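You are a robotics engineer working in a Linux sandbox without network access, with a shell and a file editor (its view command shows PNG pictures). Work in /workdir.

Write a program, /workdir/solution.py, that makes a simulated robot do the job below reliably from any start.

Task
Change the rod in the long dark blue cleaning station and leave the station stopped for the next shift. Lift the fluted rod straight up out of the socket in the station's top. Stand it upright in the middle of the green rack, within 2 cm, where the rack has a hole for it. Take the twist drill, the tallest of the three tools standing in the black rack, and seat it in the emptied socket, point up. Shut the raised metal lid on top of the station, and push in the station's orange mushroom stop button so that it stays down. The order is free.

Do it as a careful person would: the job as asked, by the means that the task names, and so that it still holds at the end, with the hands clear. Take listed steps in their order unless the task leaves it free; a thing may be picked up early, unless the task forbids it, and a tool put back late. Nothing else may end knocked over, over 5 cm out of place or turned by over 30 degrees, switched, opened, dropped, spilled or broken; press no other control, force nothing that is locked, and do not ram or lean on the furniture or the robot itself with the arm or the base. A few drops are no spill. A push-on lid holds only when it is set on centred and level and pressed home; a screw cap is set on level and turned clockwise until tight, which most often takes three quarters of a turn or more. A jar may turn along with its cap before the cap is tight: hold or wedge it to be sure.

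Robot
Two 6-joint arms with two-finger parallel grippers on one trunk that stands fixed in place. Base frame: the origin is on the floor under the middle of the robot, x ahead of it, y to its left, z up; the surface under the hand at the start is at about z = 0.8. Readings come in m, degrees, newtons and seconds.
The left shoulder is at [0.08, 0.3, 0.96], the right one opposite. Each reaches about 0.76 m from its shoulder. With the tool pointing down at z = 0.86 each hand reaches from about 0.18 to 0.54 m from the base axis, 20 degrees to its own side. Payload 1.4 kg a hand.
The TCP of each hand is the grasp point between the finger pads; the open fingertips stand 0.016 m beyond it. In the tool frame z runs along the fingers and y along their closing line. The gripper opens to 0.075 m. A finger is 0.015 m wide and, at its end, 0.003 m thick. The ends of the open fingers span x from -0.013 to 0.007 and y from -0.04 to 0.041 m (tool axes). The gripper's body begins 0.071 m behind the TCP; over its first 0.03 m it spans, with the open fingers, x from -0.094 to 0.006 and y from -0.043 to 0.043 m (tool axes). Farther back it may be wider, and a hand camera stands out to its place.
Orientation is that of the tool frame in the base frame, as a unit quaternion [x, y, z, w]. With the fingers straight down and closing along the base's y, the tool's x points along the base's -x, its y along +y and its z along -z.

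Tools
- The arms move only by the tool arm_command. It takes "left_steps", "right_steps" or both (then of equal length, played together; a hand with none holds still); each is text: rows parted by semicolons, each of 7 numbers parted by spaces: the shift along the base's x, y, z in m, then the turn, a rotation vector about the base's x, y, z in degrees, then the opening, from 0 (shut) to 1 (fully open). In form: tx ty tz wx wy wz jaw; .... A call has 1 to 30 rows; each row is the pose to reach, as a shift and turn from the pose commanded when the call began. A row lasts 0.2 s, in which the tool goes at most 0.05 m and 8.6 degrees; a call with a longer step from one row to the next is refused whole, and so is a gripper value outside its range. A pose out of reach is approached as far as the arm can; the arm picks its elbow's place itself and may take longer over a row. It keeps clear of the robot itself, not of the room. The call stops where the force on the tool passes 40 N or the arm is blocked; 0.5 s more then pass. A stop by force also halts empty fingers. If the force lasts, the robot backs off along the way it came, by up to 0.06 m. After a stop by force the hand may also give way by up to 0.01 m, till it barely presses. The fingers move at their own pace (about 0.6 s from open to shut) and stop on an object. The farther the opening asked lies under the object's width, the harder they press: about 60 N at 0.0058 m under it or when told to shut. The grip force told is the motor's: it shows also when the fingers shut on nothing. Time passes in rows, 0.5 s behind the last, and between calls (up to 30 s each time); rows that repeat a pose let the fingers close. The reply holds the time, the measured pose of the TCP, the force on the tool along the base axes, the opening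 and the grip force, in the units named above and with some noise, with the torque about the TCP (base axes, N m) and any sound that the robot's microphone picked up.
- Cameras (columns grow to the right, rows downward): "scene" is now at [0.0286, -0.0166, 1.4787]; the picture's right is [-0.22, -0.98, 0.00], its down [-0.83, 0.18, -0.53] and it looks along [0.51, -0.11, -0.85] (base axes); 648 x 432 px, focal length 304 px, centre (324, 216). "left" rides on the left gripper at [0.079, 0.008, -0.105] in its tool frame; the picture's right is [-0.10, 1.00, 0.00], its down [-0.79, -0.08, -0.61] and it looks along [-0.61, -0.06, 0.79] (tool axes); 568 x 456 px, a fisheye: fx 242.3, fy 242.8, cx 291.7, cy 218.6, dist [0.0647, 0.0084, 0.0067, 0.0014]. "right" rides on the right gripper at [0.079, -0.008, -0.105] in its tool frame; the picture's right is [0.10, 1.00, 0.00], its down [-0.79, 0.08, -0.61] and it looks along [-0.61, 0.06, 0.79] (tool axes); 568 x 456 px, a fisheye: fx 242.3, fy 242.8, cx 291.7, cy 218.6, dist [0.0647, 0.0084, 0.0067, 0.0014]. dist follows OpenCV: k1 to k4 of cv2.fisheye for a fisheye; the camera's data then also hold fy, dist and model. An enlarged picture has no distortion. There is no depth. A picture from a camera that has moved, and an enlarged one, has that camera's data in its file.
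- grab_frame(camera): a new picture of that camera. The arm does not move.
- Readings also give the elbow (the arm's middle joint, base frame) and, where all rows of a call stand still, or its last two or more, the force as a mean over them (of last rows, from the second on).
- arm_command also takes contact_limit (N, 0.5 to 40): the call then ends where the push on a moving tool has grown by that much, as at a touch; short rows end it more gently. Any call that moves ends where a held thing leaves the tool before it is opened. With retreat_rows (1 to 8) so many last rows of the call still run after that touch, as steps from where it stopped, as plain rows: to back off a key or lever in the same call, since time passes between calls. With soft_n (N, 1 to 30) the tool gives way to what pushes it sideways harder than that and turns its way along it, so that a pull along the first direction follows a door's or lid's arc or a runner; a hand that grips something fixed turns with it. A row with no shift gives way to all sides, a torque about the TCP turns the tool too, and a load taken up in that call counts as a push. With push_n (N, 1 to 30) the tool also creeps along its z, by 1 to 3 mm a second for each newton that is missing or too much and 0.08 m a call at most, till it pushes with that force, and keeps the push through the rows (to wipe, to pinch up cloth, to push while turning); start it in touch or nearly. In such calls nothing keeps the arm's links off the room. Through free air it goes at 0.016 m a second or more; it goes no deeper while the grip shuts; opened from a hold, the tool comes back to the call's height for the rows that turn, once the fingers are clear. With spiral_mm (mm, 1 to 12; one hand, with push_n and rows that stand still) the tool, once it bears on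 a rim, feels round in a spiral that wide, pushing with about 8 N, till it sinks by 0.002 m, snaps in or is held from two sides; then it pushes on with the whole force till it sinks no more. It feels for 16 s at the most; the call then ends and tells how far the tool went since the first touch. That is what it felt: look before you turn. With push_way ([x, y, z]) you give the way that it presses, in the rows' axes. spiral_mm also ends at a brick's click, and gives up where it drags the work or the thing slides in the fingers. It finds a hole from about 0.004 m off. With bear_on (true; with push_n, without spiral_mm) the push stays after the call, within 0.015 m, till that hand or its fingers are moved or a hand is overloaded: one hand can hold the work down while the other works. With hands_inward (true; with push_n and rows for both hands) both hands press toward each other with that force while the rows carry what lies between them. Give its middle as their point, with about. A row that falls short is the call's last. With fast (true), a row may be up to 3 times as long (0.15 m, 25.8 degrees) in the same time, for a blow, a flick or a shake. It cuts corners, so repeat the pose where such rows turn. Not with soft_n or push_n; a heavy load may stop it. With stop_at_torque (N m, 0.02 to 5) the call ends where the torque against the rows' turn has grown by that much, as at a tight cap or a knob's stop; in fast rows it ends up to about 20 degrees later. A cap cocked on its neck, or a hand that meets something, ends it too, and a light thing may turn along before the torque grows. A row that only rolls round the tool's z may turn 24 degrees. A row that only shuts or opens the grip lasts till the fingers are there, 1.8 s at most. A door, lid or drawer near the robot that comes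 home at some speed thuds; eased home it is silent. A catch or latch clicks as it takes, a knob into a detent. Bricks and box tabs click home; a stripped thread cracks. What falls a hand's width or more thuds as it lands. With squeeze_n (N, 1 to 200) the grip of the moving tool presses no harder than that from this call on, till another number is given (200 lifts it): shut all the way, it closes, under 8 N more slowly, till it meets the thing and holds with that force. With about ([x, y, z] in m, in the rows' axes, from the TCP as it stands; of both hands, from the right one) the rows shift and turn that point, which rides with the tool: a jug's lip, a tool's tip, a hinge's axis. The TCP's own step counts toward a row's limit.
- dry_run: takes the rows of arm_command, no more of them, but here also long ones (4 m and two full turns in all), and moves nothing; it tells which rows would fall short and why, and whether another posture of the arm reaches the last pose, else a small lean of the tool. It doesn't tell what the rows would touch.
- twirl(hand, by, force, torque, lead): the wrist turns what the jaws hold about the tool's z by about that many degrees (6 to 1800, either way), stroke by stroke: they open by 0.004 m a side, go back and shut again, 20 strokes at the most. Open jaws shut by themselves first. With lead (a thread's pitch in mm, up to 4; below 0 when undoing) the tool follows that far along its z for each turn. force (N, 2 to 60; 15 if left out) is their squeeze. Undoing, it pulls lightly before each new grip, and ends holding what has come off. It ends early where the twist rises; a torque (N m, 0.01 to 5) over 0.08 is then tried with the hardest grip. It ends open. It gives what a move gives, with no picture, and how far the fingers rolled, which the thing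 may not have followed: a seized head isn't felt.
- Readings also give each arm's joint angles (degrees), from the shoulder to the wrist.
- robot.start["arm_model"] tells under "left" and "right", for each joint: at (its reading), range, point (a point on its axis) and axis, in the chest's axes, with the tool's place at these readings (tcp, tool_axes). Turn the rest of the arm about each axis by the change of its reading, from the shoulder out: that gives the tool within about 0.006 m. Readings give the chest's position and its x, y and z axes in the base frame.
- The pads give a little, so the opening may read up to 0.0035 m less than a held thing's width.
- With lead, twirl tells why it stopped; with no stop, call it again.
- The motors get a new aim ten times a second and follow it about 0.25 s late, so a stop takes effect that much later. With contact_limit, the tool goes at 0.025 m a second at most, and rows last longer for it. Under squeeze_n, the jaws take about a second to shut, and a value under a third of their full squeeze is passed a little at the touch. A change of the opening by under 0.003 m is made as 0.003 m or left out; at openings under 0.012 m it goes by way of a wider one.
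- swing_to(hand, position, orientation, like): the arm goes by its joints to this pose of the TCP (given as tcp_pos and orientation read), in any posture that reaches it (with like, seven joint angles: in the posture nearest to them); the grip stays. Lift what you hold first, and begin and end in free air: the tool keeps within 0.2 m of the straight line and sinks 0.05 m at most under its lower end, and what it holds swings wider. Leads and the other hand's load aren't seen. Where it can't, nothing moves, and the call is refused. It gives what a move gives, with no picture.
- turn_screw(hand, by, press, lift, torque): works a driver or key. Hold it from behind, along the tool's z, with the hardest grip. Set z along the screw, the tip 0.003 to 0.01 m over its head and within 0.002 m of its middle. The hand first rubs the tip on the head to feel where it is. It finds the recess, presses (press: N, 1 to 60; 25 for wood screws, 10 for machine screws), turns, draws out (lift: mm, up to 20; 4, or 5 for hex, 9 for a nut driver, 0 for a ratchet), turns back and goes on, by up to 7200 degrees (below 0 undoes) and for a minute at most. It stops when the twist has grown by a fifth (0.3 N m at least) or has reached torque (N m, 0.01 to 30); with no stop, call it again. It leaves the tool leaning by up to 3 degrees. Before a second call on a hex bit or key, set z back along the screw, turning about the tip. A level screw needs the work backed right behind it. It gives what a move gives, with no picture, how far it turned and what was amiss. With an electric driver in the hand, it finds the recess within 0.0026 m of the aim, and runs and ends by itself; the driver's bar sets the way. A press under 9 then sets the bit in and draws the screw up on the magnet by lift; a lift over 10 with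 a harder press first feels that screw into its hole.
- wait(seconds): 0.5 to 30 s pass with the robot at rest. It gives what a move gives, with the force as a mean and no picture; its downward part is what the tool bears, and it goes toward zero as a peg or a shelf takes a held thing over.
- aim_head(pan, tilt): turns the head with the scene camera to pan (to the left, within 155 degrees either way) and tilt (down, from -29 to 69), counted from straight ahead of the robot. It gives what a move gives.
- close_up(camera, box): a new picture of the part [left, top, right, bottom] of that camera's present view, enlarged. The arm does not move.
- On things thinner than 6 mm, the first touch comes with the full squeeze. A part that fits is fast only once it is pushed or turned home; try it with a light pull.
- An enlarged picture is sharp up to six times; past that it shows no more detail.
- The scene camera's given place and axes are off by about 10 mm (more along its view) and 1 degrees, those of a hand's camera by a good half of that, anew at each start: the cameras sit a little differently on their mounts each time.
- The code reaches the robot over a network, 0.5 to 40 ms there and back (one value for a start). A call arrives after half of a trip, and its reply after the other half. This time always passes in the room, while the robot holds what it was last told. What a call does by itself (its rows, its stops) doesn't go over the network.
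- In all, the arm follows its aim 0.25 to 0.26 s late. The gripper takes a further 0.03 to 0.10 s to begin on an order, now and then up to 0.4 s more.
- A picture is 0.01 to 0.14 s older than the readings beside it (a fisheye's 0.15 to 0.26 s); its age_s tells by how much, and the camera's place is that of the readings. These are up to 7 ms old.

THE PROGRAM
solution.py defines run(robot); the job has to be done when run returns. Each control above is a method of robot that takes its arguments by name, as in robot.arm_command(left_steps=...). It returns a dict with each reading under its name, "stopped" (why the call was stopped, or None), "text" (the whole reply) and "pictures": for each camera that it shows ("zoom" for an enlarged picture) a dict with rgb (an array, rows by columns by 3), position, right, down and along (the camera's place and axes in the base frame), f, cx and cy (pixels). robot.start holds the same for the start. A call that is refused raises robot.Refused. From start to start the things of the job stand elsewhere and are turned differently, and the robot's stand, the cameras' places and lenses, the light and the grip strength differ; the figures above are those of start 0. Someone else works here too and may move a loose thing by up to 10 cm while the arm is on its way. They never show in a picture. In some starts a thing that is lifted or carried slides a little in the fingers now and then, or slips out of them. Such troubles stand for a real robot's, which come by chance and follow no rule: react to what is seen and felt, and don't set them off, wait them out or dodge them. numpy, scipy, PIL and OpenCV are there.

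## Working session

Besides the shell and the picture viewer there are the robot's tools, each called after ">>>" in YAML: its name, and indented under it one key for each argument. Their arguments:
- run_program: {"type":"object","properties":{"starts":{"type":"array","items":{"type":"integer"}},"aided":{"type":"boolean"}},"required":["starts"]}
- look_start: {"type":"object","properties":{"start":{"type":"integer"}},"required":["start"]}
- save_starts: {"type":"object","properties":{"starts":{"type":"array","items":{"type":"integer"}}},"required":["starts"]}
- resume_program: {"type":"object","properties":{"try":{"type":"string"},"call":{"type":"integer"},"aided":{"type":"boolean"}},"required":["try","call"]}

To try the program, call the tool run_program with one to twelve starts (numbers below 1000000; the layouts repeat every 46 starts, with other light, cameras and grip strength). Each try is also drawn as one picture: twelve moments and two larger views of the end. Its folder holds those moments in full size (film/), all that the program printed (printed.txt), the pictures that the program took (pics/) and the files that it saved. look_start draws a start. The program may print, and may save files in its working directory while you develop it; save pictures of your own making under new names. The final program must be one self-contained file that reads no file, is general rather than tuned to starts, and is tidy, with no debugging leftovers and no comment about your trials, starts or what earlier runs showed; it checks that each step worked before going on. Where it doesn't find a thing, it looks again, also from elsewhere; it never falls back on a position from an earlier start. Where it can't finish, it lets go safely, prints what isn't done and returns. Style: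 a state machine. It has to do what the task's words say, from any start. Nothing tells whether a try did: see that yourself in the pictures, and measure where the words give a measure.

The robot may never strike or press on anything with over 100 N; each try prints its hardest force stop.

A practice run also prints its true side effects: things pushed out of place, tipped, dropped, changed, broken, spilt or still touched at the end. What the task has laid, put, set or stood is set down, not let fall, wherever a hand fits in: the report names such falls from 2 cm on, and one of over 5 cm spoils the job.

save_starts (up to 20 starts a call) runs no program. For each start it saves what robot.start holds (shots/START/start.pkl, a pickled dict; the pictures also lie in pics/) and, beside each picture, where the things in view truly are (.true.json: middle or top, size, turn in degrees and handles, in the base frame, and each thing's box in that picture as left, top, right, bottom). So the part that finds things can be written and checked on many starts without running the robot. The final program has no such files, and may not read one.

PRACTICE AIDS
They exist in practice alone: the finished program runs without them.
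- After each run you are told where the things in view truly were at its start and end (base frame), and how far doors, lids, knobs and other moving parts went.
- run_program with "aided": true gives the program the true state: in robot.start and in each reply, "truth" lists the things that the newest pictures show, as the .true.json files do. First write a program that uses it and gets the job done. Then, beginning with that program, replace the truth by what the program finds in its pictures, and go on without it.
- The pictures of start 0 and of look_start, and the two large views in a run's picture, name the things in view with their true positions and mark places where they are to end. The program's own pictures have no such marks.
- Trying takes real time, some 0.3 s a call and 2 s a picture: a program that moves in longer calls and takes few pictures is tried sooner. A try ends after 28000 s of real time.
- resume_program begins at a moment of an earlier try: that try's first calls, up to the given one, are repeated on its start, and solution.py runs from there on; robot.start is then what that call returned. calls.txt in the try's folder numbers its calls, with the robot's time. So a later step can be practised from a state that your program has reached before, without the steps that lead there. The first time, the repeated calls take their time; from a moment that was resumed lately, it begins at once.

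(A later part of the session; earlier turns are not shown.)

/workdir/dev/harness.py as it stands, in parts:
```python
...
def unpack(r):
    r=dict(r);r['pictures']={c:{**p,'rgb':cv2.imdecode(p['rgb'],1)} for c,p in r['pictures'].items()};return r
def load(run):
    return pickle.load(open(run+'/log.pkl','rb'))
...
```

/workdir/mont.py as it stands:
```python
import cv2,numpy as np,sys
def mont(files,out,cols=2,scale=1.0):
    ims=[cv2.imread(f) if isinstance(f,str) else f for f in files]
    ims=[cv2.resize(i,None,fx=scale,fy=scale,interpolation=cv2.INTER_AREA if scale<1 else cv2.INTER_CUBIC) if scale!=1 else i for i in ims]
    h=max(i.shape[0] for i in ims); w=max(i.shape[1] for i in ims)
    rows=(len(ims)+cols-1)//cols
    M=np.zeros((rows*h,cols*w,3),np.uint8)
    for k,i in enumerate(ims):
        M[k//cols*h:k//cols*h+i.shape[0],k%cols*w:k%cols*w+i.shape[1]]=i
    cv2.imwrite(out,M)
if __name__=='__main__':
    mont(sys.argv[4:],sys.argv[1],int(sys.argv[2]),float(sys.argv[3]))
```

```bash
cd /workdir; cat src/p5_job.py
```

```text
class Job:
    """The state machine. Each state is a method that checks its own work and gives the next state."""

    def __init__(self, robot):
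        self.rig = Rig(robot)
        self.arms = [Arm(self.rig, 'left'), Arm(self.rig, 'right')]
        self.worker = None
        self.green, self.black, self.socket = Rack('green rack', 3, True), Rack('black rack', 4, False), Socket()
        self.button = None
        self.held = None
        self.done = set()

    # ---- getting about ----

    def nearer(self, point):
        return self.arms[int(point[1] < 0)]

    def blocks(self, but=None):
        """What the hands must keep clear of, but for the tool in one hole."""
        station = self.socket.frame
        found = [block(Frame([0, 0, 0]), [0, -2, 0], [2, 2, TABLE + 0.016]),
                 block(Frame([0, 0, 0]), [-1, -0.45, 0], [0.17, 0.45, 0.89]),
                 block(station, [-0.087, -0.46, -0.1], [0.2, 0.45, 0.0]),
                 block(self.button, [-0.025, -0.05, 0], [0.15, 0.05, CAP_HEIGHT])]
        if 'lid' not in self.done:
            found.append(block(station, [-0.02, -0.07, 0], [0.065, -0.02, 0.145]))
        found += [block(rack.frame, [*-rack.half, -0.04], [*rack.half, 0]) for rack in (self.green, self.black)]
        for holder in (self.green, self.black, self.socket):
            found += [block(Hole(holder, index).mouth(), [-ROD_RADIUS, -ROD_RADIUS, 0], [ROD_RADIUS, ROD_RADIUS, height])
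                      for index, height in holder.tools.items()
                      if not (but and holder is but.holder and index == but.index)]
        return found

    def travel(self, arm, goal):
        """Takes an arm to these joint angles over the things on the bench, by the shortest way that is clear."""
        start, blocks, balls = arm.joints(), self.blocks(), HAND_BALLS
        if self.held and arm is self.worker:
            balls = np.vstack([balls, np.c_[self.held(np.outer([0, 0.02, 0.04, 0.06], UP)), np.full(4, 0.008)]])
        if abs(start[0]) > 1.3 and start[1] < -0.3:
            arm.swing(folded(goal[0]))
            start = arm.joints()

        def gap(stops):
            return min(clearance(arm.tool(a + (b - a) * part), blocks, balls)
                       for a, b in zip([start] + stops, stops) for part in np.linspace(0, 1, 16))

        enough = min(0.035, *(clearance(arm.tool(q), blocks, balls) - 0.002 for q in (start, goal)))
        ways = [[goal]] + [[raised(start, by), raised(goal, by), goal] for by in (12, 25)]
        arm.swing(*max(ways, key=lambda stops: min(gap(stops), enough)))

    def park(self, arm):
        if abs(arm.joints()[0]) < 1.3:
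            self.travel(arm, folded(arm.joints()[0]))
        arm.swing(folded(1.4 * arm.side))

    def view_from(self, arm, point, stands):
        """Goes to the first stand (heading, pitch, way back, height) that the arm reaches with ease."""
        for heading, pitch, back, height in stands:
            q = solve(arm.side, Frame(point - back * level(heading) + height * UP, facing(heading, pitch)))
            if q is not None and leeway(q - arm.bias) > 4:
                return self.travel(arm, q)
        raise Trouble(f'the {arm.name} hand cannot get a view of {np.round(point, 2)}')

    def hover(self, hole, held, heading, height):
        """The tool's pose over a hole, drawn back as far as the arm's length asks."""
        for back in np.arange(0, 0.1, 0.005):
            tool = hole.pose(held, heading, height, back)
            q = solve(self.worker.side, tool)
            if q is not None and leeway(q - self.worker.bias) > (3 + 100 * back):
                return tool
        return hole.pose(held, heading, height)

    # ---- looking ----

    def search(self, rack):
        """Finds a rack with the head, sweeping the bench."""
        for tilt_by, x in ((0, 0.36), (6, 0.45), (-6, 0.28)):
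            for y in sorted((0.0, 0.3, -0.3, 0.6, -0.6), key=lambda y: abs(y - rack.frame.origin[1])):
                near = Frame([x, y, RACK_TOP], rack.frame.axes)
                view = self.rig.head(np.degrees(np.arctan2(y, x)), min(62 - 25 * abs(y) + tilt_by, 68))
                view = self.rig.picture('scene', view.box(near(circle(16) * 0.24), 120))
                frame = rack.find(view, near, 0.26, 0.15, FROM_HEAD)
                if frame:
                    view = self.rig.picture('scene', self.rig.picture('scene').box(frame(rack.holes * 2.4), 110))
                    frame = rack.refine(view, frame, (0.004, 0.004, 0.01), FROM_HEAD)
                if frame:
                    rack.frame, rack.overview = frame, (view, frame)
                    return
        raise Trouble(f'the {rack.name} was not found')

    def sight_rack(self, rack):
        """Looks at a rack from above with the hand's camera, and learns the arm's errors from it."""
        arm = self.worker
        for attempt, back in enumerate((0.0, 0.1, 0.0, 0.05)):
            if attempt == 2:
                self.park(arm)
                self.search(rack)
            middle = rack.frame.origin
            heading = bearing(arm.side, middle)
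            self.view_from(arm, middle, [(heading, pitch, back, 0.16 + back / 2) for pitch in (60, 70, 80, 90, 45)])
            frame = rack.find(arm.look(), headed(Frame(middle), bearing(0, SHOULDER + rack.frame.axes[:, 0])), 0.19, 0.4, LOOSE)
            if frame:
                view = arm.look(frame(rack.holes * 1.5) + np.array([0, 0.08])[:, None, None] * UP)
                frame = rack.refine(view, frame, (0.003, 0.003, 0.006), LOOSE)
            if frame:
                rack.measure_tools([rack.overview, (view, frame)])
                print('DBG tools', rack.name, {k: round(float(v), 3) for k, v in rack.tools.items()})
                rack.frame = arm.learn(frame, RACK_TOP)
                return view, frame
        raise Trouble(f'the {rack.name} is not where it was seen')

    def sight_station(self, arm, near, finder, size):
        """Finds the socket's ring or the button's disc with the hand's camera, and learns the arm's errors."""
        heading = bearing(arm.side, near.origin)
        for aside, height in ((0, 0.14), (12, 0.12), (-12, 0.16)):
            self.view_from(arm, near.origin, [(heading + aside, pitch, back, height)
                                              for back in (0.11, 0.14, 0.17) for pitch in (35, 28)])
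            frame = finder(arm.look(near(circle(8) * 0.1)), near, 0.08, LOOSE)
            frame = frame and finder(arm.look(frame(circle(8) * size)), frame, 0.01, LOOSE)
            if frame:
                frame = arm.learn(frame, STATION_TOP)
                return Frame(frame.origin, align(near.up, frame.up) @ near.axes)
        raise Trouble('a part of the station is not where it was expected')

    def sight(self, holder):
        if holder is self.socket:
            holder.frame = self.sight_station(self.worker, holder.frame, holder.find, 0.03)
        else:
            self.sight_rack(holder)

    def track(self, holder, must=True):
        """Follows the socket or a rack from close by. Gives the picture, or None if it was not made out."""
        near = holder.frame
        around = near(holder.holes[:, None] + circle(8) * 0.022)
        view = self.worker.look(np.vstack([*around, near(0.02 * UP)]))
        for reach in ((0.004, 0.003, 0.004), (0.014, 0.01, 0.014)):
            frame = holder.refine(view, near, reach, TIGHT if holder is self.socket else LOOSE)
            if frame:
                holder.frame = frame
                return view
        if must:
            raise Trouble(f'the {holder.name} was lost from view')
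        return None

    # ---- handling rods ----

    def holding(self):
        return 0.005 < self.worker.width() < 0.013

    def check_hold(self):
        if not self.holding():
            self.held = None
            raise Trouble('the fingers hold nothing')

    def take(self, hole, length, target):
        """Lifts a rod straight out of its hole, in a grasp that suits the hole that it goes to as well."""
        arm, depth = self.worker, hole.holder.depth
        plans = []
        for pitch in (25, 22.5, 20, 17.5, 15, 12.5, 10):
            held = grasp(length, pitch)
            (here, heading), (there, _) = (h.best_heading(arm, held, self.blocks(hole)) for h in (hole, target))
            plans.append((min(here, there, 7) + 0.1 * pitch, heading, held))
        score, heading, held = max(plans, key=lambda plan: plan[0])
        print('DBG plan', np.round([p[0] for p in plans], 1), round(heading - bearing(arm.side, hole.mouth().origin)))
        arm.grip(GRIP_OPENING)
        self.travel(arm, arm.reach(self.hover(hole, held, heading, 0.05)))
        arm.line(self.hover(hole, held, heading, 0.014))
        self.track(hole.holder)
        arm.line(hole.pose(held, heading, 0.008 - depth), step=0.008)
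        for _ in range(6):
            self.track(hole.holder, must=False) if hole.holder is self.socket else None
            bottom = hole.mouth(heading) * Frame(-depth * UP)
            foot = bottom.inverse() * arm.tool() * held
            print('DBG pick', np.round(1000 * foot.origin, 1), np.round(np.degrees(foot.up[:2]), 1))
            if np.abs(foot.origin / [0.0025, 0.0015, 0.002]).max() < 1 and np.abs(foot.up[:2]).max() < 0.035:
                break
            arm.steer(held, bottom)
        arm.grip(0.0)
        self.check_hold()
        if hole.holder is self.socket:
            self.track(hole.holder, must=False)
        found = arm.tool().inverse() * hole.mouth(heading) * Frame(-depth * UP)
        self.held = Frame(found.origin * [1, 0, 1], align(held.up, unit(found.up * [1, 0, 1])) @ held.axes)
        print('DBG held', arm.width(), np.round(1000 * found.origin, 1), np.round(found.up, 3))
        hole.holder.tools.pop(hole.index, None)
        arm.bear(ROD_WEIGHT)
        for _ in range(6):
            height = hole.mouth().local((arm.tool() * self.held).origin)[2]
            print('DBG lift', np.round(1000 * hole.mouth(heading).local((arm.tool() * self.held).origin), 1))
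            if height > 0.003:
                break
            arm.line(arm.tool().shifted(min(0.008 - height, 0.012) * hole.mouth().up), step=0.004)
        arm.line(self.hover(hole, self.held, heading, 0.06))
        self.check_hold()

    def measure_held(self, play):
        """Tells from a close picture how the rod now sits in the fingers."""
        arm = self.worker
        foot = arm.tool() * self.held
        view = arm.look(foot([[0, 0, -play - 0.004], [0, 0, play + 0.016]]))
        place = fit_foot(view, foot, play)
        if place is not None:
            grip = foot(self.held.local(np.zeros(3))[2] * UP)
            self.held = arm.tool().inverse() * Frame(place, align(foot.up, unit(grip - place)) @ foot.axes)
        return place is not None

    def find_mouth(self, hole, heading):
        """Steers the held rod's foot over a hole and into its mouth."""
        arm, misses, measured = self.worker, 0, 0
        aim = np.array([-0.0004, 0, 0])
        for _ in range(45):
            self.check_hold()
            self.track(hole.holder)
            mouth = hole.mouth(heading)
            height = mouth.local((arm.tool() * self.held).origin)[2]
            if measured < 2 and 0.005 < height < 0.028:
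                measured += self.measure_held(0.004 if measured else 0.014) * (1 if height > 0.013 else 2)
            foot = mouth.inverse() * arm.tool() * self.held
            height, off = foot.origin[2], np.linalg.norm((foot.origin - aim)[:2])
            print('DBG seek', np.round(1000 * foot.origin, 1), np.round(np.degrees(foot.up[:2]), 1), misses)
            if height < -0.004:
                return
            if misses >= 3:
                aim = np.array([-0.002 if aim[0] > -0.001 else 0.0005, 0, 0])
                misses = measured = 0
            if measured < 2:
                goal = 0.009
            elif off > 0.0012:
                goal = np.clip(height - 0.003, 0.0025, 0.006)
            elif height > 0.0045:
                goal = 0.002
            else:
                goal, misses = min(height - 0.004, -0.003), misses + (height < 0.001)
            arm.steer(self.held, mouth * Frame(aim + goal * UP), 0.5)
        raise Trouble(f'the hole of the {hole.holder.name} was not found')

    def put(self, hole, length):
        """Sets the held rod down to the bottom of a hole, lets go and lifts the hand off it."""
        arm, depth = self.worker, hole.holder.depth
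        self.sight(hole.holder)
        self.check_hold()
        score, heading = hole.best_heading(arm, self.held, self.blocks())
        print('DBG put', round(score, 1), round(heading - bearing(arm.side, hole.mouth().origin)))
        if score < -2:
            raise Trouble(f'the {hole.holder.name} is out of reach')
        self.travel(arm, arm.reach(self.hover(hole, self.held, heading, 0.065)))
        arm.line(self.hover(hole, self.held, heading, 0.022), step=0.01)
        self.find_mouth(hole, heading)
        stalls, before = 0, np.inf
        while True:
            left = depth + hole.mouth().local((arm.tool() * self.held).origin)[2]
            stalls, before = stalls + (left > before - 0.0015), left
            print('DBG seat', np.round(1000 * hole.mouth(heading).local((arm.tool() * self.held).origin), 1))
            if left < 0.002 or stalls > 1:
                break
            arm.line(arm.tool().shifted(-min(left, 0.005) * hole.mouth().up), step=0.004)
        arm.bear(-2.0)
        print('DBG pushed', np.round(1000 * hole.mouth(heading).local((arm.tool() * self.held).origin), 1))
        arm.bear(0.0)
        arm.grip(GRIP_OPENING)
        held, self.held = self.held, None
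        hole.holder.tools[hole.index] = length - depth
        arm.swing(arm.reach(arm.tool().shifted(0.02 * UP)))
        arm.line(self.hover(hole, held, heading, 0.016))
        view = self.track(hole.holder)
        standing = stands_in(view, hole.mouth(heading))
        arm.line(self.hover(hole, held, heading, 0.05))
        if not standing:
            raise Trouble(f'nothing stands in the {hole.holder.name}')

    # ---- the states ----

    def begin(self):
        for arm in self.arms:
            arm.swing(arm.joints() + np.radians([0, -12, -10, 5, 0, 0]))
            arm.anchor(np.radians([40 * arm.side, -20, 100, -15, 0, 0]))
            arm.find_camera()
            arm.swing(folded(1.4 * arm.side))
        return self.survey

    def survey(self):
        for pan, tilt in ((0, 48), (-25, 45), (25, 45), (-50, 40), (0, 30)):
            view = self.rig.head(pan, tilt)
            button = find_button(view, Frame([0.7, 0, STATION_TOP]), (0.3, 0.8), FROM_HEAD)
            if button:
                break
        else:
            raise Trouble('the stop button was not found')
        place = view.meet(view.project(button.origin), Frame(STATION_TOP * UP)) + STATION_TOP * UP
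        self.button = Frame(place, spin(2, station_turn(view, place)))
        self.socket.frame = self.button * Frame(BUTTON_TO_SOCKET)
        self.socket.tools[0] = ROD_LENGTH - self.socket.depth
        for rack, beside in ((self.green, 0.05), (self.black, -0.15)):
            rack.frame = Frame([0.35, self.socket.frame.origin[1] + beside, RACK_TOP])
            self.search(rack)
        self.worker = self.nearer(self.socket.frame.origin)
        return self.press_button

    def press_button(self):
        arm = self.nearer(self.button.origin)
        arm.grip(0.0)
        disc = self.sight_station(arm, self.button, find_button, 0.065)
        heading = bearing(arm.side, disc.origin)

        def over(height):
            return Frame(disc(height * UP), facing(heading, pitch)) * Frame(-TIP)

        for pitch in (40, 35, 30, 25, 20, 15):
            if leeway(solve(arm.side, over(0.06))) > 10:
                break
        arm.line(over(CAP_HEIGHT + 0.025))
        view = arm.look(disc(circle(8) * 0.06))
        disc = find_button(view, disc, 0.01, LOOSE) or disc
        print('DBG cap before', cap_height(view, disc), pitch)
        self.rig.sounds.clear()
        arm.line(over(CAP_HEIGHT - 0.002), step=0.006)
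        for force in range(4, 21, 2):
            if arm.bear(-force, TIP, rows=4) or self.rig.heard('click'):
                break
        print('DBG force', force, self.rig.sounds, disc.local(arm.tool()(TIP)))
        arm.bear(0.0, rows=4)
        arm.swing(arm.reach(over(CAP_HEIGHT + 0.025)))
        view = arm.look(disc(circle(8) * 0.06))
        disc = find_button(view, disc, 0.01, LOOSE)
        down = self.rig.heard('click') or (disc and cap_height(view, disc) < CAP_HEIGHT - 0.7 * CAP_TRAVEL)
        print('DBG cap after', disc and cap_height(view, disc))
        arm.line(arm.tool().shifted(0.04 * UP - 0.1 * level(heading)))
        if not down:
            raise Trouble('the stop button did not stay down')
        self.done.add('button')
        if arm is not self.worker:
            self.park(arm)
        return self.inspect

    def inspect(self):
        for rack in (self.black, self.green):
            self.sight_rack(rack)
        return self.shut_lid

    def shut_lid(self):
        arm = self.worker
        arm.grip(0.0)
        self.sight(self.socket)

        def at(x, y, z):
            """The fingertips at a place by the socket, or as near as the arm is long."""
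            place = self.socket.frame([x, y, z])
            for short in np.arange(0, 0.04, 0.002):
                tool = Frame(place, facing(bearing(arm.side, place), 8)) * Frame(-TIP - short * UP)
                if leeway(solve(arm.side, tool)) > 4:
                    break
            print('DBG short', short) if short else None
            return tool

        arm.line(at(-0.09, -0.005, 0.085))
        self.track(self.socket, must=False)
        self.rig.sounds.clear()
        arm.line(at(-0.04, -0.005, 0.106))
        arm.line(at(-0.002, -0.012, 0.106), step=0.01)
        for y, z in ((-0.065, 0.1), (-0.095, 0.088), (-0.11, 0.08), (-0.12, 0.072), (-0.13, 0.066)):
            arm.line(at(-0.002, y, z), step=0.008)
            print('DBG lid', y, self.rig.sounds)
            if self.rig.heard('click'):
                break
        arm.line(at(-0.06, -0.06, 0.11))
        if not self.rig.heard('click'):
            raise Trouble('the lid did not fall shut')
        self.done.add('lid')
        return self.take_rod

    def take_rod(self):
        self.take(Hole(self.socket, 0), ROD_LENGTH, Hole(self.green, 4))
        return self.stand_rod

    def stand_rod(self):
        self.put(Hole(self.green, 4), ROD_LENGTH)
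        self.done.add('rod')
        return self.take_drill

    def take_drill(self):
        self.sight_rack(self.black)
        self.take(Hole(self.black, max(self.black.tools, key=self.black.tools.get)), DRILL_LENGTH, Hole(self.socket, 0))
        return self.seat_drill

    def seat_drill(self):
        self.put(Hole(self.socket, 0), DRILL_LENGTH)
        self.done.add('drill')
        return self.finish

    def finish(self):
        self.park(self.worker)
        return None


def run(robot):
    job = Job(robot)
    state = job.begin
    while state:
        print('DBG state', state.__name__)
        state = state()
```

```bash
cd /workdir; cat runs/018_start2/dbg.txt | cut -c1-150 | tail -40; echo; cat runs/018_start1/dbg.txt | cut -c1-150 | tail -75
```

```text
31 DBG disc 0.83 0.72
33 DBG disc 0.81 0.69
33 DBG cap before 0.03080000000000005 40
36 DBG force 6 ['heard: click'] [ 0.0002 -0.001   0.0239]
39 DBG disc 0.81 0.68
39 DBG cap after 0.02460000000000003
42 DBG state inspect
47 DBG holes [14 14  3  8 16  8 14  7 16  8 14  9] [-0.1  0.5  2.9]
47 DBG tools black rack {2: 0.047, 5: 0.061, 9: 0.048}
50 DBG holes [12 13  1 16 15 13 16 16 16] [-0.3  0.   2.3]
50 DBG tools green rack {2: 0.044}
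50 DBG state shut_lid
53 DBG ring 0.86 [ 4.  -2.7 -1.9]
53 DBG ring 0.28 [ 3.3 -5.5 -0.6]
53 DBG ring 0.33 [ 1.9  6.1 -0.4]
54 DBG ring 0.83 [-3.1 -0.4  2.5]
54 DBG ring 0.24 [-1.6  3.4 -0.2]
54 DBG ring 0.11 [ 4.2 -4.4 -2.8]
56 DBG ring 0.56 [ 5.7 -6.5  0. ]
59 DBG lid -0.065 []
60 DBG lid -0.095 ['heard: click']
61 DBG state take_rod
61 DBG plan [-96.5 -96.8 -97.    4.7   8.2   2.   -4.2] 5
65 DBG ring 0.07 [ 0.8 -0.6  2.9]
65 DBG ring 0.18 [ -8.4 -11.6  13.8]
Traceback (most recent call last):
  File "solution.py", line 11, in run
    try: P.run(robot)
         ~~~~~^^^^^^^
  File "/tmp/prog_3539.py", line 1260, in run
    state = state()
  File "/tmp/prog_3539.py", line 1232, in take_rod
    self.take(Hole(self.socket, 0), ROD_LENGTH, Hole(self.green, 4))
    ~~~~~~~~~^^^^^^^^^^^^^^^^^^^^^^^^^^^^^^^^^^^^^^^^^^^^^^^^^^^^^^^
  File "/tmp/prog_3539.py", line 1028, in take
    self.track(hole.holder)
    ~~~~~~~~~~^^^^^^^^^^^^^
  File "/tmp/prog_3539.py", line 1002, in track
    raise Trouble(f'the {holder.name} was lost from view')
prog.Trouble: the socket was lost from view

128 DBG holes [15 16  7 16 16 16  7 14  7] [-0.  -0.3  0. ]
129 DBG foot [0.65 0.4  0.8 ] [0.6 1.6 0.5]
129 DBG seek [-0.5 -0.5  8.3] [-0.8  0.1] 0
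131 DBG holes [15 16  7 16 16 16  7 15  8] [ 0. -0.  0.]
132 DBG foot [0.65 0.4  0.8 ] [0.6 1.6 0.5]
132 DBG seek [-0.5 -0.5  8.3] [-0.8  0.1] 0
134 DBG holes [15 16  7 16 16 16  7 14  8] [ 0.1 -0.1  0. ]
135 DBG foot [0.65 0.4  0.8 ] [0.6 1.7 0.5]
135 DBG seek [-0.6 -0.5  8.2] [-0.8  0.1] 0
137 DBG holes [16 16  6 16 16 16  8 13  7] [0.1 0.1 0.2]
138 DBG foot [0.65 0.35 0.8 ] [0.5 1.4 0.6]
138 DBG seek [0.  1.4 8.7] [-0.9 -0.4] 0
140 DBG holes [16 16  7 16 16 16  8 14  7] [-0.1  0.2 -0.1]
141 DBG foot [0.65 0.35 0.8 ] [0.7 1.4 0.5]
141 DBG seek [-0.   1.1  8.5] [-0.9 -0.4] 0
143 DBG holes [16 16  7 16 16 16  7 14  7] [-0.2  0.1 -0. ]
144 DBG foot [0.65 0.45 0.8 ] [0.6 1.6 0.6]
144 DBG seek [0.3 1.4 8. ] [-1.3 -1.3] 0
146 DBG holes [16 16  9 16 16 14  6 14  7] [-0.  -0.2  0.1]
146 DBG seek [0.1 0.6 7.1] [-1.2 -1. ] 0
148 DBG holes [16 16 15 13 11 14  4 12  7] [ 0.2 -0.2 -0. ]
148 DBG seek [-0.8 -0.6  1.4] [-0.8 -0.1] 0
150 DBG holes [15 15 16 12  8 16  4 12  6] [ 0.   0.1 -0.1]
150 DBG seek [-0.4 -0.3 -3.8] [-0.6  0.1] 0
152 DBG holes [15 15 16 12  8 16  5 10  6] [ 0.   0.2 -0.3]
152 DBG seek [-0.6 -0.  -6.7] [-0.5  0.4] 1
152 DBG seat [-0.6 -0.  -6.7]
153 DBG seat [  0.1  -0.  -11.5]
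154 DBG seat [ -0.3  -0.  -16.2]
155 DBG seat [ -0.6   0.2 -21.2]
156 DBG seat [ -0.5   0.2 -25.9]
157 DBG pushed [ -0.3   0.4 -26.7]
162 DBG holes [16 16  0 15  8 16  8 16  7] [-0.  -1.7  0.8]
162 DBG stands [0.95 1.  ]
163 DBG state take_drill
166 DBG holes [14 13  4  2 16  7 13  9 15  6 15 11] [ 0.6 -0.   1. ]
166 DBG tools black rack {2: 0.048, 5: 0.06, 9: 0.048}
166 DBG plan [-96.5 -96.8 -97.   -1.2  -2.2  -8.4 -14.5] -18
170 DBG holes [ 1  0  6  9 13  9 15 15 16  9 16 15] [ 2.2 -4.5 -1.2]
171 DBG pick [-1.9 -2.   5.4] [0.9 0.1]
172 DBG pick [1.2 0.8 1.4] [-0.   0.1]
173 DBG held 0.0082 [75.3 -0.3 22.4] [-0.954 -0.002 -0.3  ]
174 DBG lift [  0.3   0.2 -25.2]
175 DBG lift [  1.4   0.3 -11.2]
176 DBG lift [ 1.8 -0.2  1.2]
177 DBG lift [ 4.5  1.1 12.1]
178 DBG state seat_drill
180 DBG ring 0.29 [10.3 -5.2 -5.1]
180 DBG ring 0.57 [-31.7  13.7  19.9]
180 DBG ring 0.38 [ 7.  -5.9 -2.7]
182 DBG ring 0.44 [-8.  -0.6  2.2]
182 DBG ring 0.61 [-20.7   6.1  11.6]
182 DBG ring 0.26 [16.  -1.2 -4.8]
183 DBG ring 0.53 [-0.3  2.1  1. ]
183 DBG ring 0.08 [-22.    3.6   8.8]
183 DBG ring 0.06 [-3.  15.1  5. ]
185 DBG ring 0.68 [ 7.1 -4.1 -3.7]
185 DBG ring 0.21 [ 0.1  0.2 -0.4]
185 DBG ring 0.21 [  9.6 -13.   -7.5]
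186 DBG ring 0.64 [-3.7  2.8  4.9]
186 DBG ring 0.15 [ 19.4 -11.4 -12.8]
186 DBG ring 0.19 [-8.6  3.1  6.2]
186 DBG put -99.0 18
Traceback (most recent call last):
  File "solution.py", line 11, in run
    try: P.run(robot)
         ~~~~~^^^^^^^
  File "/tmp/prog_3535.py", line 1260, in run
    state = state()
  File "/tmp/prog_3535.py", line 1246, in seat_drill
    self.put(Hole(self.socket, 0), DRILL_LENGTH)
    ~~~~~~~~^^^^^^^^^^^^^^^^^^^^^^^^^^^^^^^^^^^^
  File "/tmp/prog_3535.py", line 1105, in put
    raise Trouble(f'the {hole.holder.name} is out of reach')
prog.Trouble: the socket is out of reach
```

```bash
cd /workdir; cat runs/018_start12/dbg.txt | cut -c1-130 | grep -v "holes" | tail -120; cat dev/rep.py dev/walk.py
```

```text
65 DBG pick [1.6 0.6 7.6] [-0.9  0. ]
67 DBG ring 0.64 [ 0.5 -0.1  0.8]
67 DBG pick [-1.3  0.2 -5. ] [-0.2  0.2]
69 DBG ring 0.67 [-0.3  0.4  0.4]
69 DBG pick [-0.3 -0.3 -3.1] [-0.5  0.5]
71 DBG ring 0.69 [-0.  -0.  -0.5]
71 DBG pick [-0.  -0.3  0.3] [-0.8  0.5]
73 DBG ring 0.69 [ 0.  -0.1  0.1]
73 DBG held 0.009 [81.9  0.3 33.9] [-0.929 -0.008 -0.369]
74 DBG lift [  0.3  -0.2 -17.8]
75 DBG lift [ 0.2 -1.2 -3.6]
76 DBG lift [ 0.5 -0.3  9.9]
77 DBG state stand_rod
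80 DBG tools green rack {8: 0.037}
80 DBG put 10.4 33
84 DBG foot [0.95 0.75 0.3 ] [ 6.6 -0.6 -2.9]
84 DBG seek [-2.5 -1.1 20.3] [0.3 0.3] 0
87 DBG foot [1.   0.95 0.3 ] [ 7.2 -0.8 -2.8]
87 DBG seek [-1.8  0.6  9.4] [ 0.3 -0.3] 0
90 DBG foot [1.   0.95 0.3 ] [ 7.  -1.  -3.2]
90 DBG seek [-0.2  1.   7.8] [ 0.1 -0.6] 0
93 DBG foot [1.   0.95 0.3 ] [ 7.1 -0.9 -3.1]
93 DBG seek [0.1 0.7 7.8] [ 0.1 -0.6] 0
96 DBG foot [0.95 1.   0.3 ] [ 6.9 -0.7 -2.7]
96 DBG seek [ 1.5 -2.  12.1] [-0.6  0.3] 0
99 DBG foot [1.  1.  0.3] [ 7.1 -0.9 -2.6]
99 DBG seek [-0.  -0.7 10. ] [-0.3  0.2] 0
102 DBG foot [1.  1.  0.3] [ 7.1 -0.8 -2.8]
102 DBG seek [-0.5 -1.8 10.1] [-0.4  0.3] 0
105 DBG foot [1.  1.  0.3] [ 7.2 -0.8 -2.8]
105 DBG seek [-1.3 -0.5  8.7] [-0.2  0.1] 0
108 DBG foot [1.   0.85 0.3 ] [ 7.  -1.  -2.9]
108 DBG seek [-1.3  1.6  8.2] [-0.4 -0. ] 0
111 DBG foot [1.  1.  0.3] [ 7.2 -0.7 -2.6]
111 DBG seek [-0.1 -0.3  9.4] [-0.7  0.3] 0
114 DBG foot [1.  1.  0.3] [ 7.2 -0.6 -2.5]
114 DBG seek [-0.  -0.5  9.4] [-0.7  0.4] 0
117 DBG foot [1.  1.  0.3] [ 7.  -1.  -2.7]
117 DBG seek [-0.1  0.3  8.5] [-0.7  0.4] 0
120 DBG foot [1.  1.  0.3] [ 7.1 -0.9 -2.7]
120 DBG seek [-0.2  0.3  8.4] [-0.8  0.4] 0
123 DBG foot [1.  1.  0.3] [ 7.1 -1.1 -2.7]
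123 DBG seek [-0.3  0.5  8.4] [-0.8  0.3] 0
126 DBG foot [1.  1.  0.3] [ 7.  -0.9 -2.7]
126 DBG seek [-0.4  0.2  8.6] [-0.8  0.3] 0
129 DBG foot [1.  1.  0.3] [ 7.1 -0.9 -2.8]
129 DBG seek [-0.5  0.1  8.6] [-0.8  0.3] 0
132 DBG foot [1.  1.  0.3] [ 7.  -0.8 -2.7]
132 DBG seek [-0.4  0.   8.5] [-0.8  0.3] 0
135 DBG foot [1.  1.  0.3] [ 7.  -0.8 -2.7]
135 DBG seek [-0.4  0.   8.7] [-0.8  0.4] 0
138 DBG foot [1.  1.  0.3] [ 7.  -0.8 -2.8]
138 DBG seek [-0.5 -0.   8.7] [-0.8  0.4] 0
141 DBG foot [1.  1.  0.3] [ 7.1 -0.8 -2.7]
141 DBG seek [-0.5 -0.   8.7] [-0.8  0.3] 0
144 DBG foot [1.  1.  0.3] [ 7.1 -0.8 -2.7]
144 DBG seek [-0.5 -0.1  8.7] [-0.8  0.3] 0
147 DBG foot [1.  1.  0.3] [ 7.1 -0.8 -2.7]
147 DBG seek [-0.5 -0.1  8.7] [-0.8  0.3] 0
150 DBG foot [1.  1.  0.3] [ 7.1 -0.9 -2.7]
150 DBG seek [-0.5  0.   8.7] [-0.8  0.4] 0
153 DBG foot [1.  1.  0.3] [ 7.  -0.9 -2.7]
153 DBG seek [-0.5 -0.   8.8] [-0.8  0.4] 0
156 DBG foot [1.  1.  0.3] [ 7.  -0.9 -2.7]
156 DBG seek [-0.5 -0.   8.9] [-0.8  0.4] 0
159 DBG foot [1.  1.  0.3] [ 7.  -0.9 -2.7]
159 DBG seek [-0.5 -0.1  8.9] [-0.8  0.4] 0
162 DBG foot [1.  1.  0.3] [ 7.  -0.9 -2.6]
162 DBG seek [-0.5 -0.1  8.8] [-0.8  0.4] 0
165 DBG foot [1.  1.  0.3] [ 7.  -0.8 -2.6]
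165 DBG seek [-0.5 -0.2  8.8] [-0.8  0.4] 0
168 DBG foot [1.  1.  0.3] [ 7.1 -0.9 -2.7]
168 DBG seek [-0.6  0.1 10.6] [-1.   0.1] 0
171 DBG foot [1.   0.85 0.3 ] [ 7.1 -1.3 -2.8]
171 DBG seek [-1.2  1.6  6.8] [-0.6 -0.5] 0
174 DBG foot [1.  1.  0.3] [ 7.1 -0.7 -2.9]
174 DBG seek [-0.7  0.5  8.4] [-0.8 -0.1] 0
177 DBG foot [1.  1.  0.3] [ 7.1 -0.6 -2.9]
177 DBG seek [-0.6  0.4  8.6] [-0.8 -0.1] 0
180 DBG foot [1.  1.  0.3] [ 7.1 -0.8 -2.9]
180 DBG seek [-0.7  0.5  8.7] [-0.8 -0.1] 0
183 DBG foot [1.  1.  0.3] [ 7.1 -1.1 -2.8]
183 DBG seek [-0.5  0.2  8.8] [-0.8  0.2] 0
186 DBG foot [1.  1.  0.3] [ 7.  -1.1 -2.7]
186 DBG seek [-0.5  0.2  8.9] [-0.8  0.1] 0
189 DBG foot [1.  1.  0.3] [ 7.  -1.2 -2.7]
189 DBG seek [-0.4  0.2  8.9] [-0.8  0.1] 0
192 DBG foot [1.  1.  0.3] [ 7.  -1.2 -2.7]
192 DBG seek [-0.4  0.2  8.9] [-0.8  0.2] 0
195 DBG foot [1.  1.  0.3] [ 7.1 -1.2 -2.7]
195 DBG seek [-0.5  0.2  8.9] [-0.8  0.1] 0
198 DBG foot [1.  1.  0.3] [ 7.1 -1.1 -2.5]
198 DBG seek [-0.5  0.   8.8] [-0.8  0.2] 0
201 DBG foot [0.95 1.   0.3 ] [ 7.1 -1.1 -2.5]
201 DBG seek [-0.5 -0.   8.8] [-0.8  0.2] 0
204 DBG foot [1.  1.  0.3] [ 7.1 -1.2 -2.4]
204 DBG seek [-0.5  0.1  8.7] [-0.8  0.1] 0
207 DBG foot [1.  1.  0.3] [ 7.1 -1.2 -2.5]
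207 DBG seek [-0.4  0.   8.8] [-0.8  0.2] 0
210 DBG foot [1.  1.  0.3] [ 7.1 -1.2 -2.5]
210 DBG seek [-0.4 -0.   8.8] [-0.8  0.2] 0
213 DBG foot [1.  1.  0.3] [ 7.1 -1.1 -2.5]
213 DBG seek [-0.4 -0.2  8.9] [-0.8  0.2] 0
216 DBG foot [1.  1.  0.3] [ 7.1 -1.2 -2.4]
216 DBG seek [-0.4 -0.1  8.8] [-0.8  0.2] 0
Traceback (most recent call last):
  File "solution.py", line 11, in run
    try: P.run(robot)
         ~~~~~^^^^^^^
  File "/tmp/prog_3547.py", line 1260, in run
    state = state()
  File "/tmp/prog_3547.py", line 1236, in stand_rod
    self.put(Hole(self.green, 4), ROD_LENGTH)
    ~~~~~~~~^^^^^^^^^^^^^^^^^^^^^^^^^^^^^^^^^
  File "/tmp/prog_3547.py", line 1108, in put
    self.find_mouth(hole, heading)
    ~~~~~~~~~~~~~~~^^^^^^^^^^^^^^^
  File "/tmp/prog_3547.py", line 1095, in find_mouth
    raise Trouble(f'the hole of the {hole.holder.name} was not found')
prog.Trouble: the hole of the green rack was not found
from walk import *
import builtins,traceback
def replay(run,hook=None):
    r=Replay('/workdir/runs/'+run);P.print=lambda *a:builtins.print(r.i,*a)
    job=P.Job(r);state=job.begin
    try:
        while state:
            name=state.__name__;state=state()
            if hook:hook(job,name,r)
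    except (End,Trouble) as e:
        print('END',e)
        if hook:hook(job,'end',r)
    return job,r
if __name__=='__main__':
    def hook(job,name,r):
        print(name,r.i)
        if job.socket:
            T=r.truth
            print('  socket',job.socket.origin-T['station rod socket']['top'],job.socket.up,'green',job.green.frame.origin-T['finished rod rack']['centre'],'black',job.black.frame.origin-T['incoming rod rack']['centre'])
        print('  ',[(a.mount*1000).round(1) for a in job.arms],[np.degrees(a.bias).round(1) for a in job.arms])
    for run in sys.argv[1:]:replay(run,hook)
import sys; sys.path.insert(0,'/workdir/dev');sys.path.insert(0,'/workdir')
from harness import *
P=module();globals().update({k:v for k,v in P.__dict__.items() if not k.startswith('__')})
from mont import mont
class Fake:pass
def walk(run):
    """yields (call number, name, kw, view, arms, truth) for each picture"""
    st,log=load(run);rig=Fake();rig.robot=Fake();rig.robot.start=unpack(st);rig.readings=dict(st)
    arms={h:Arm(rig,h) for h in('left','right')};T={}
    def note(r):
        t=r.get('truth') or [];t=t['things'] if isinstance(t,dict) else t
        for x in t:T[x['name']]=x
    note(st)
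    for i,(n,kw,r) in enumerate(log):
        if isinstance(r,tuple):continue
        rig.readings.update(r);note(r)
        for c,p in unpack(r)['pictures'].items():
            v=View(p);h=kw['camera']
            if h in arms:
                a=arms[h];v=v.carried(a.tool()*Frame(a.mount)*a.tool(a.read()).inverse())
            yield i+1,h,kw,v,arms,T
def bgr(v):return np.ascontiguousarray(v.rgb[...,::-1].astype(np.uint8))
def dots(im,px,c=(0,0,255),r=1):
    for p in np.reshape(px,(-1,2)):
        if np.abs(p).max()<5000:cv2.circle(im,tuple(np.round(p*16).astype(int)),int(r*16),c,-1,cv2.LINE_AA,4)
    return im
```

```bash
cd /workdir; cat > dev/pv.py <<'E'
import sys
from walk import *
# pv.py out cols scale run:call ...
out,cols,scale=sys.argv[1],int(sys.argv[2]),float(sys.argv[3]);ims=[];cache={}
for a in sys.argv[4:]:
    run,calls=a.split(':')
    if run not in cache:cache[run]=load('/workdir/runs/'+run)[1]
    for c in calls.split(','):
        n,kw,r=cache[run][int(c)-1]
        for cam,p in unpack(r)['pictures'].items():
            im=np.ascontiguousarray(p['rgb'][...,::-1]);s=scale*570/im.shape[1];im=cv2.resize(im,None,fx=s,fy=s,interpolation=cv2.INTER_AREA)
            cv2.putText(im,f'{run}:{c}',(4,14),0,0.45,(0,255,255),1);ims.append(im)
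H=max(i.shape[0] for i in ims);W=max(i.shape[1] for i in ims)
sheet=np.zeros((H*((len(ims)+cols-1)//cols),W*cols,3),np.uint8)
for k,i in enumerate(ims):sheet[k//cols*H:k//cols*H+i.shape[0],k%cols*W:k%cols*W+i.shape[1]]=i
cv2.imwrite('/workdir/'+out,sheet)
E
cd dev; python3 pv.py pics/m.png 3 0.8 018_start12:84,99,83 018_start1:129 018_start2:65,56
```

```text
(no output)
```

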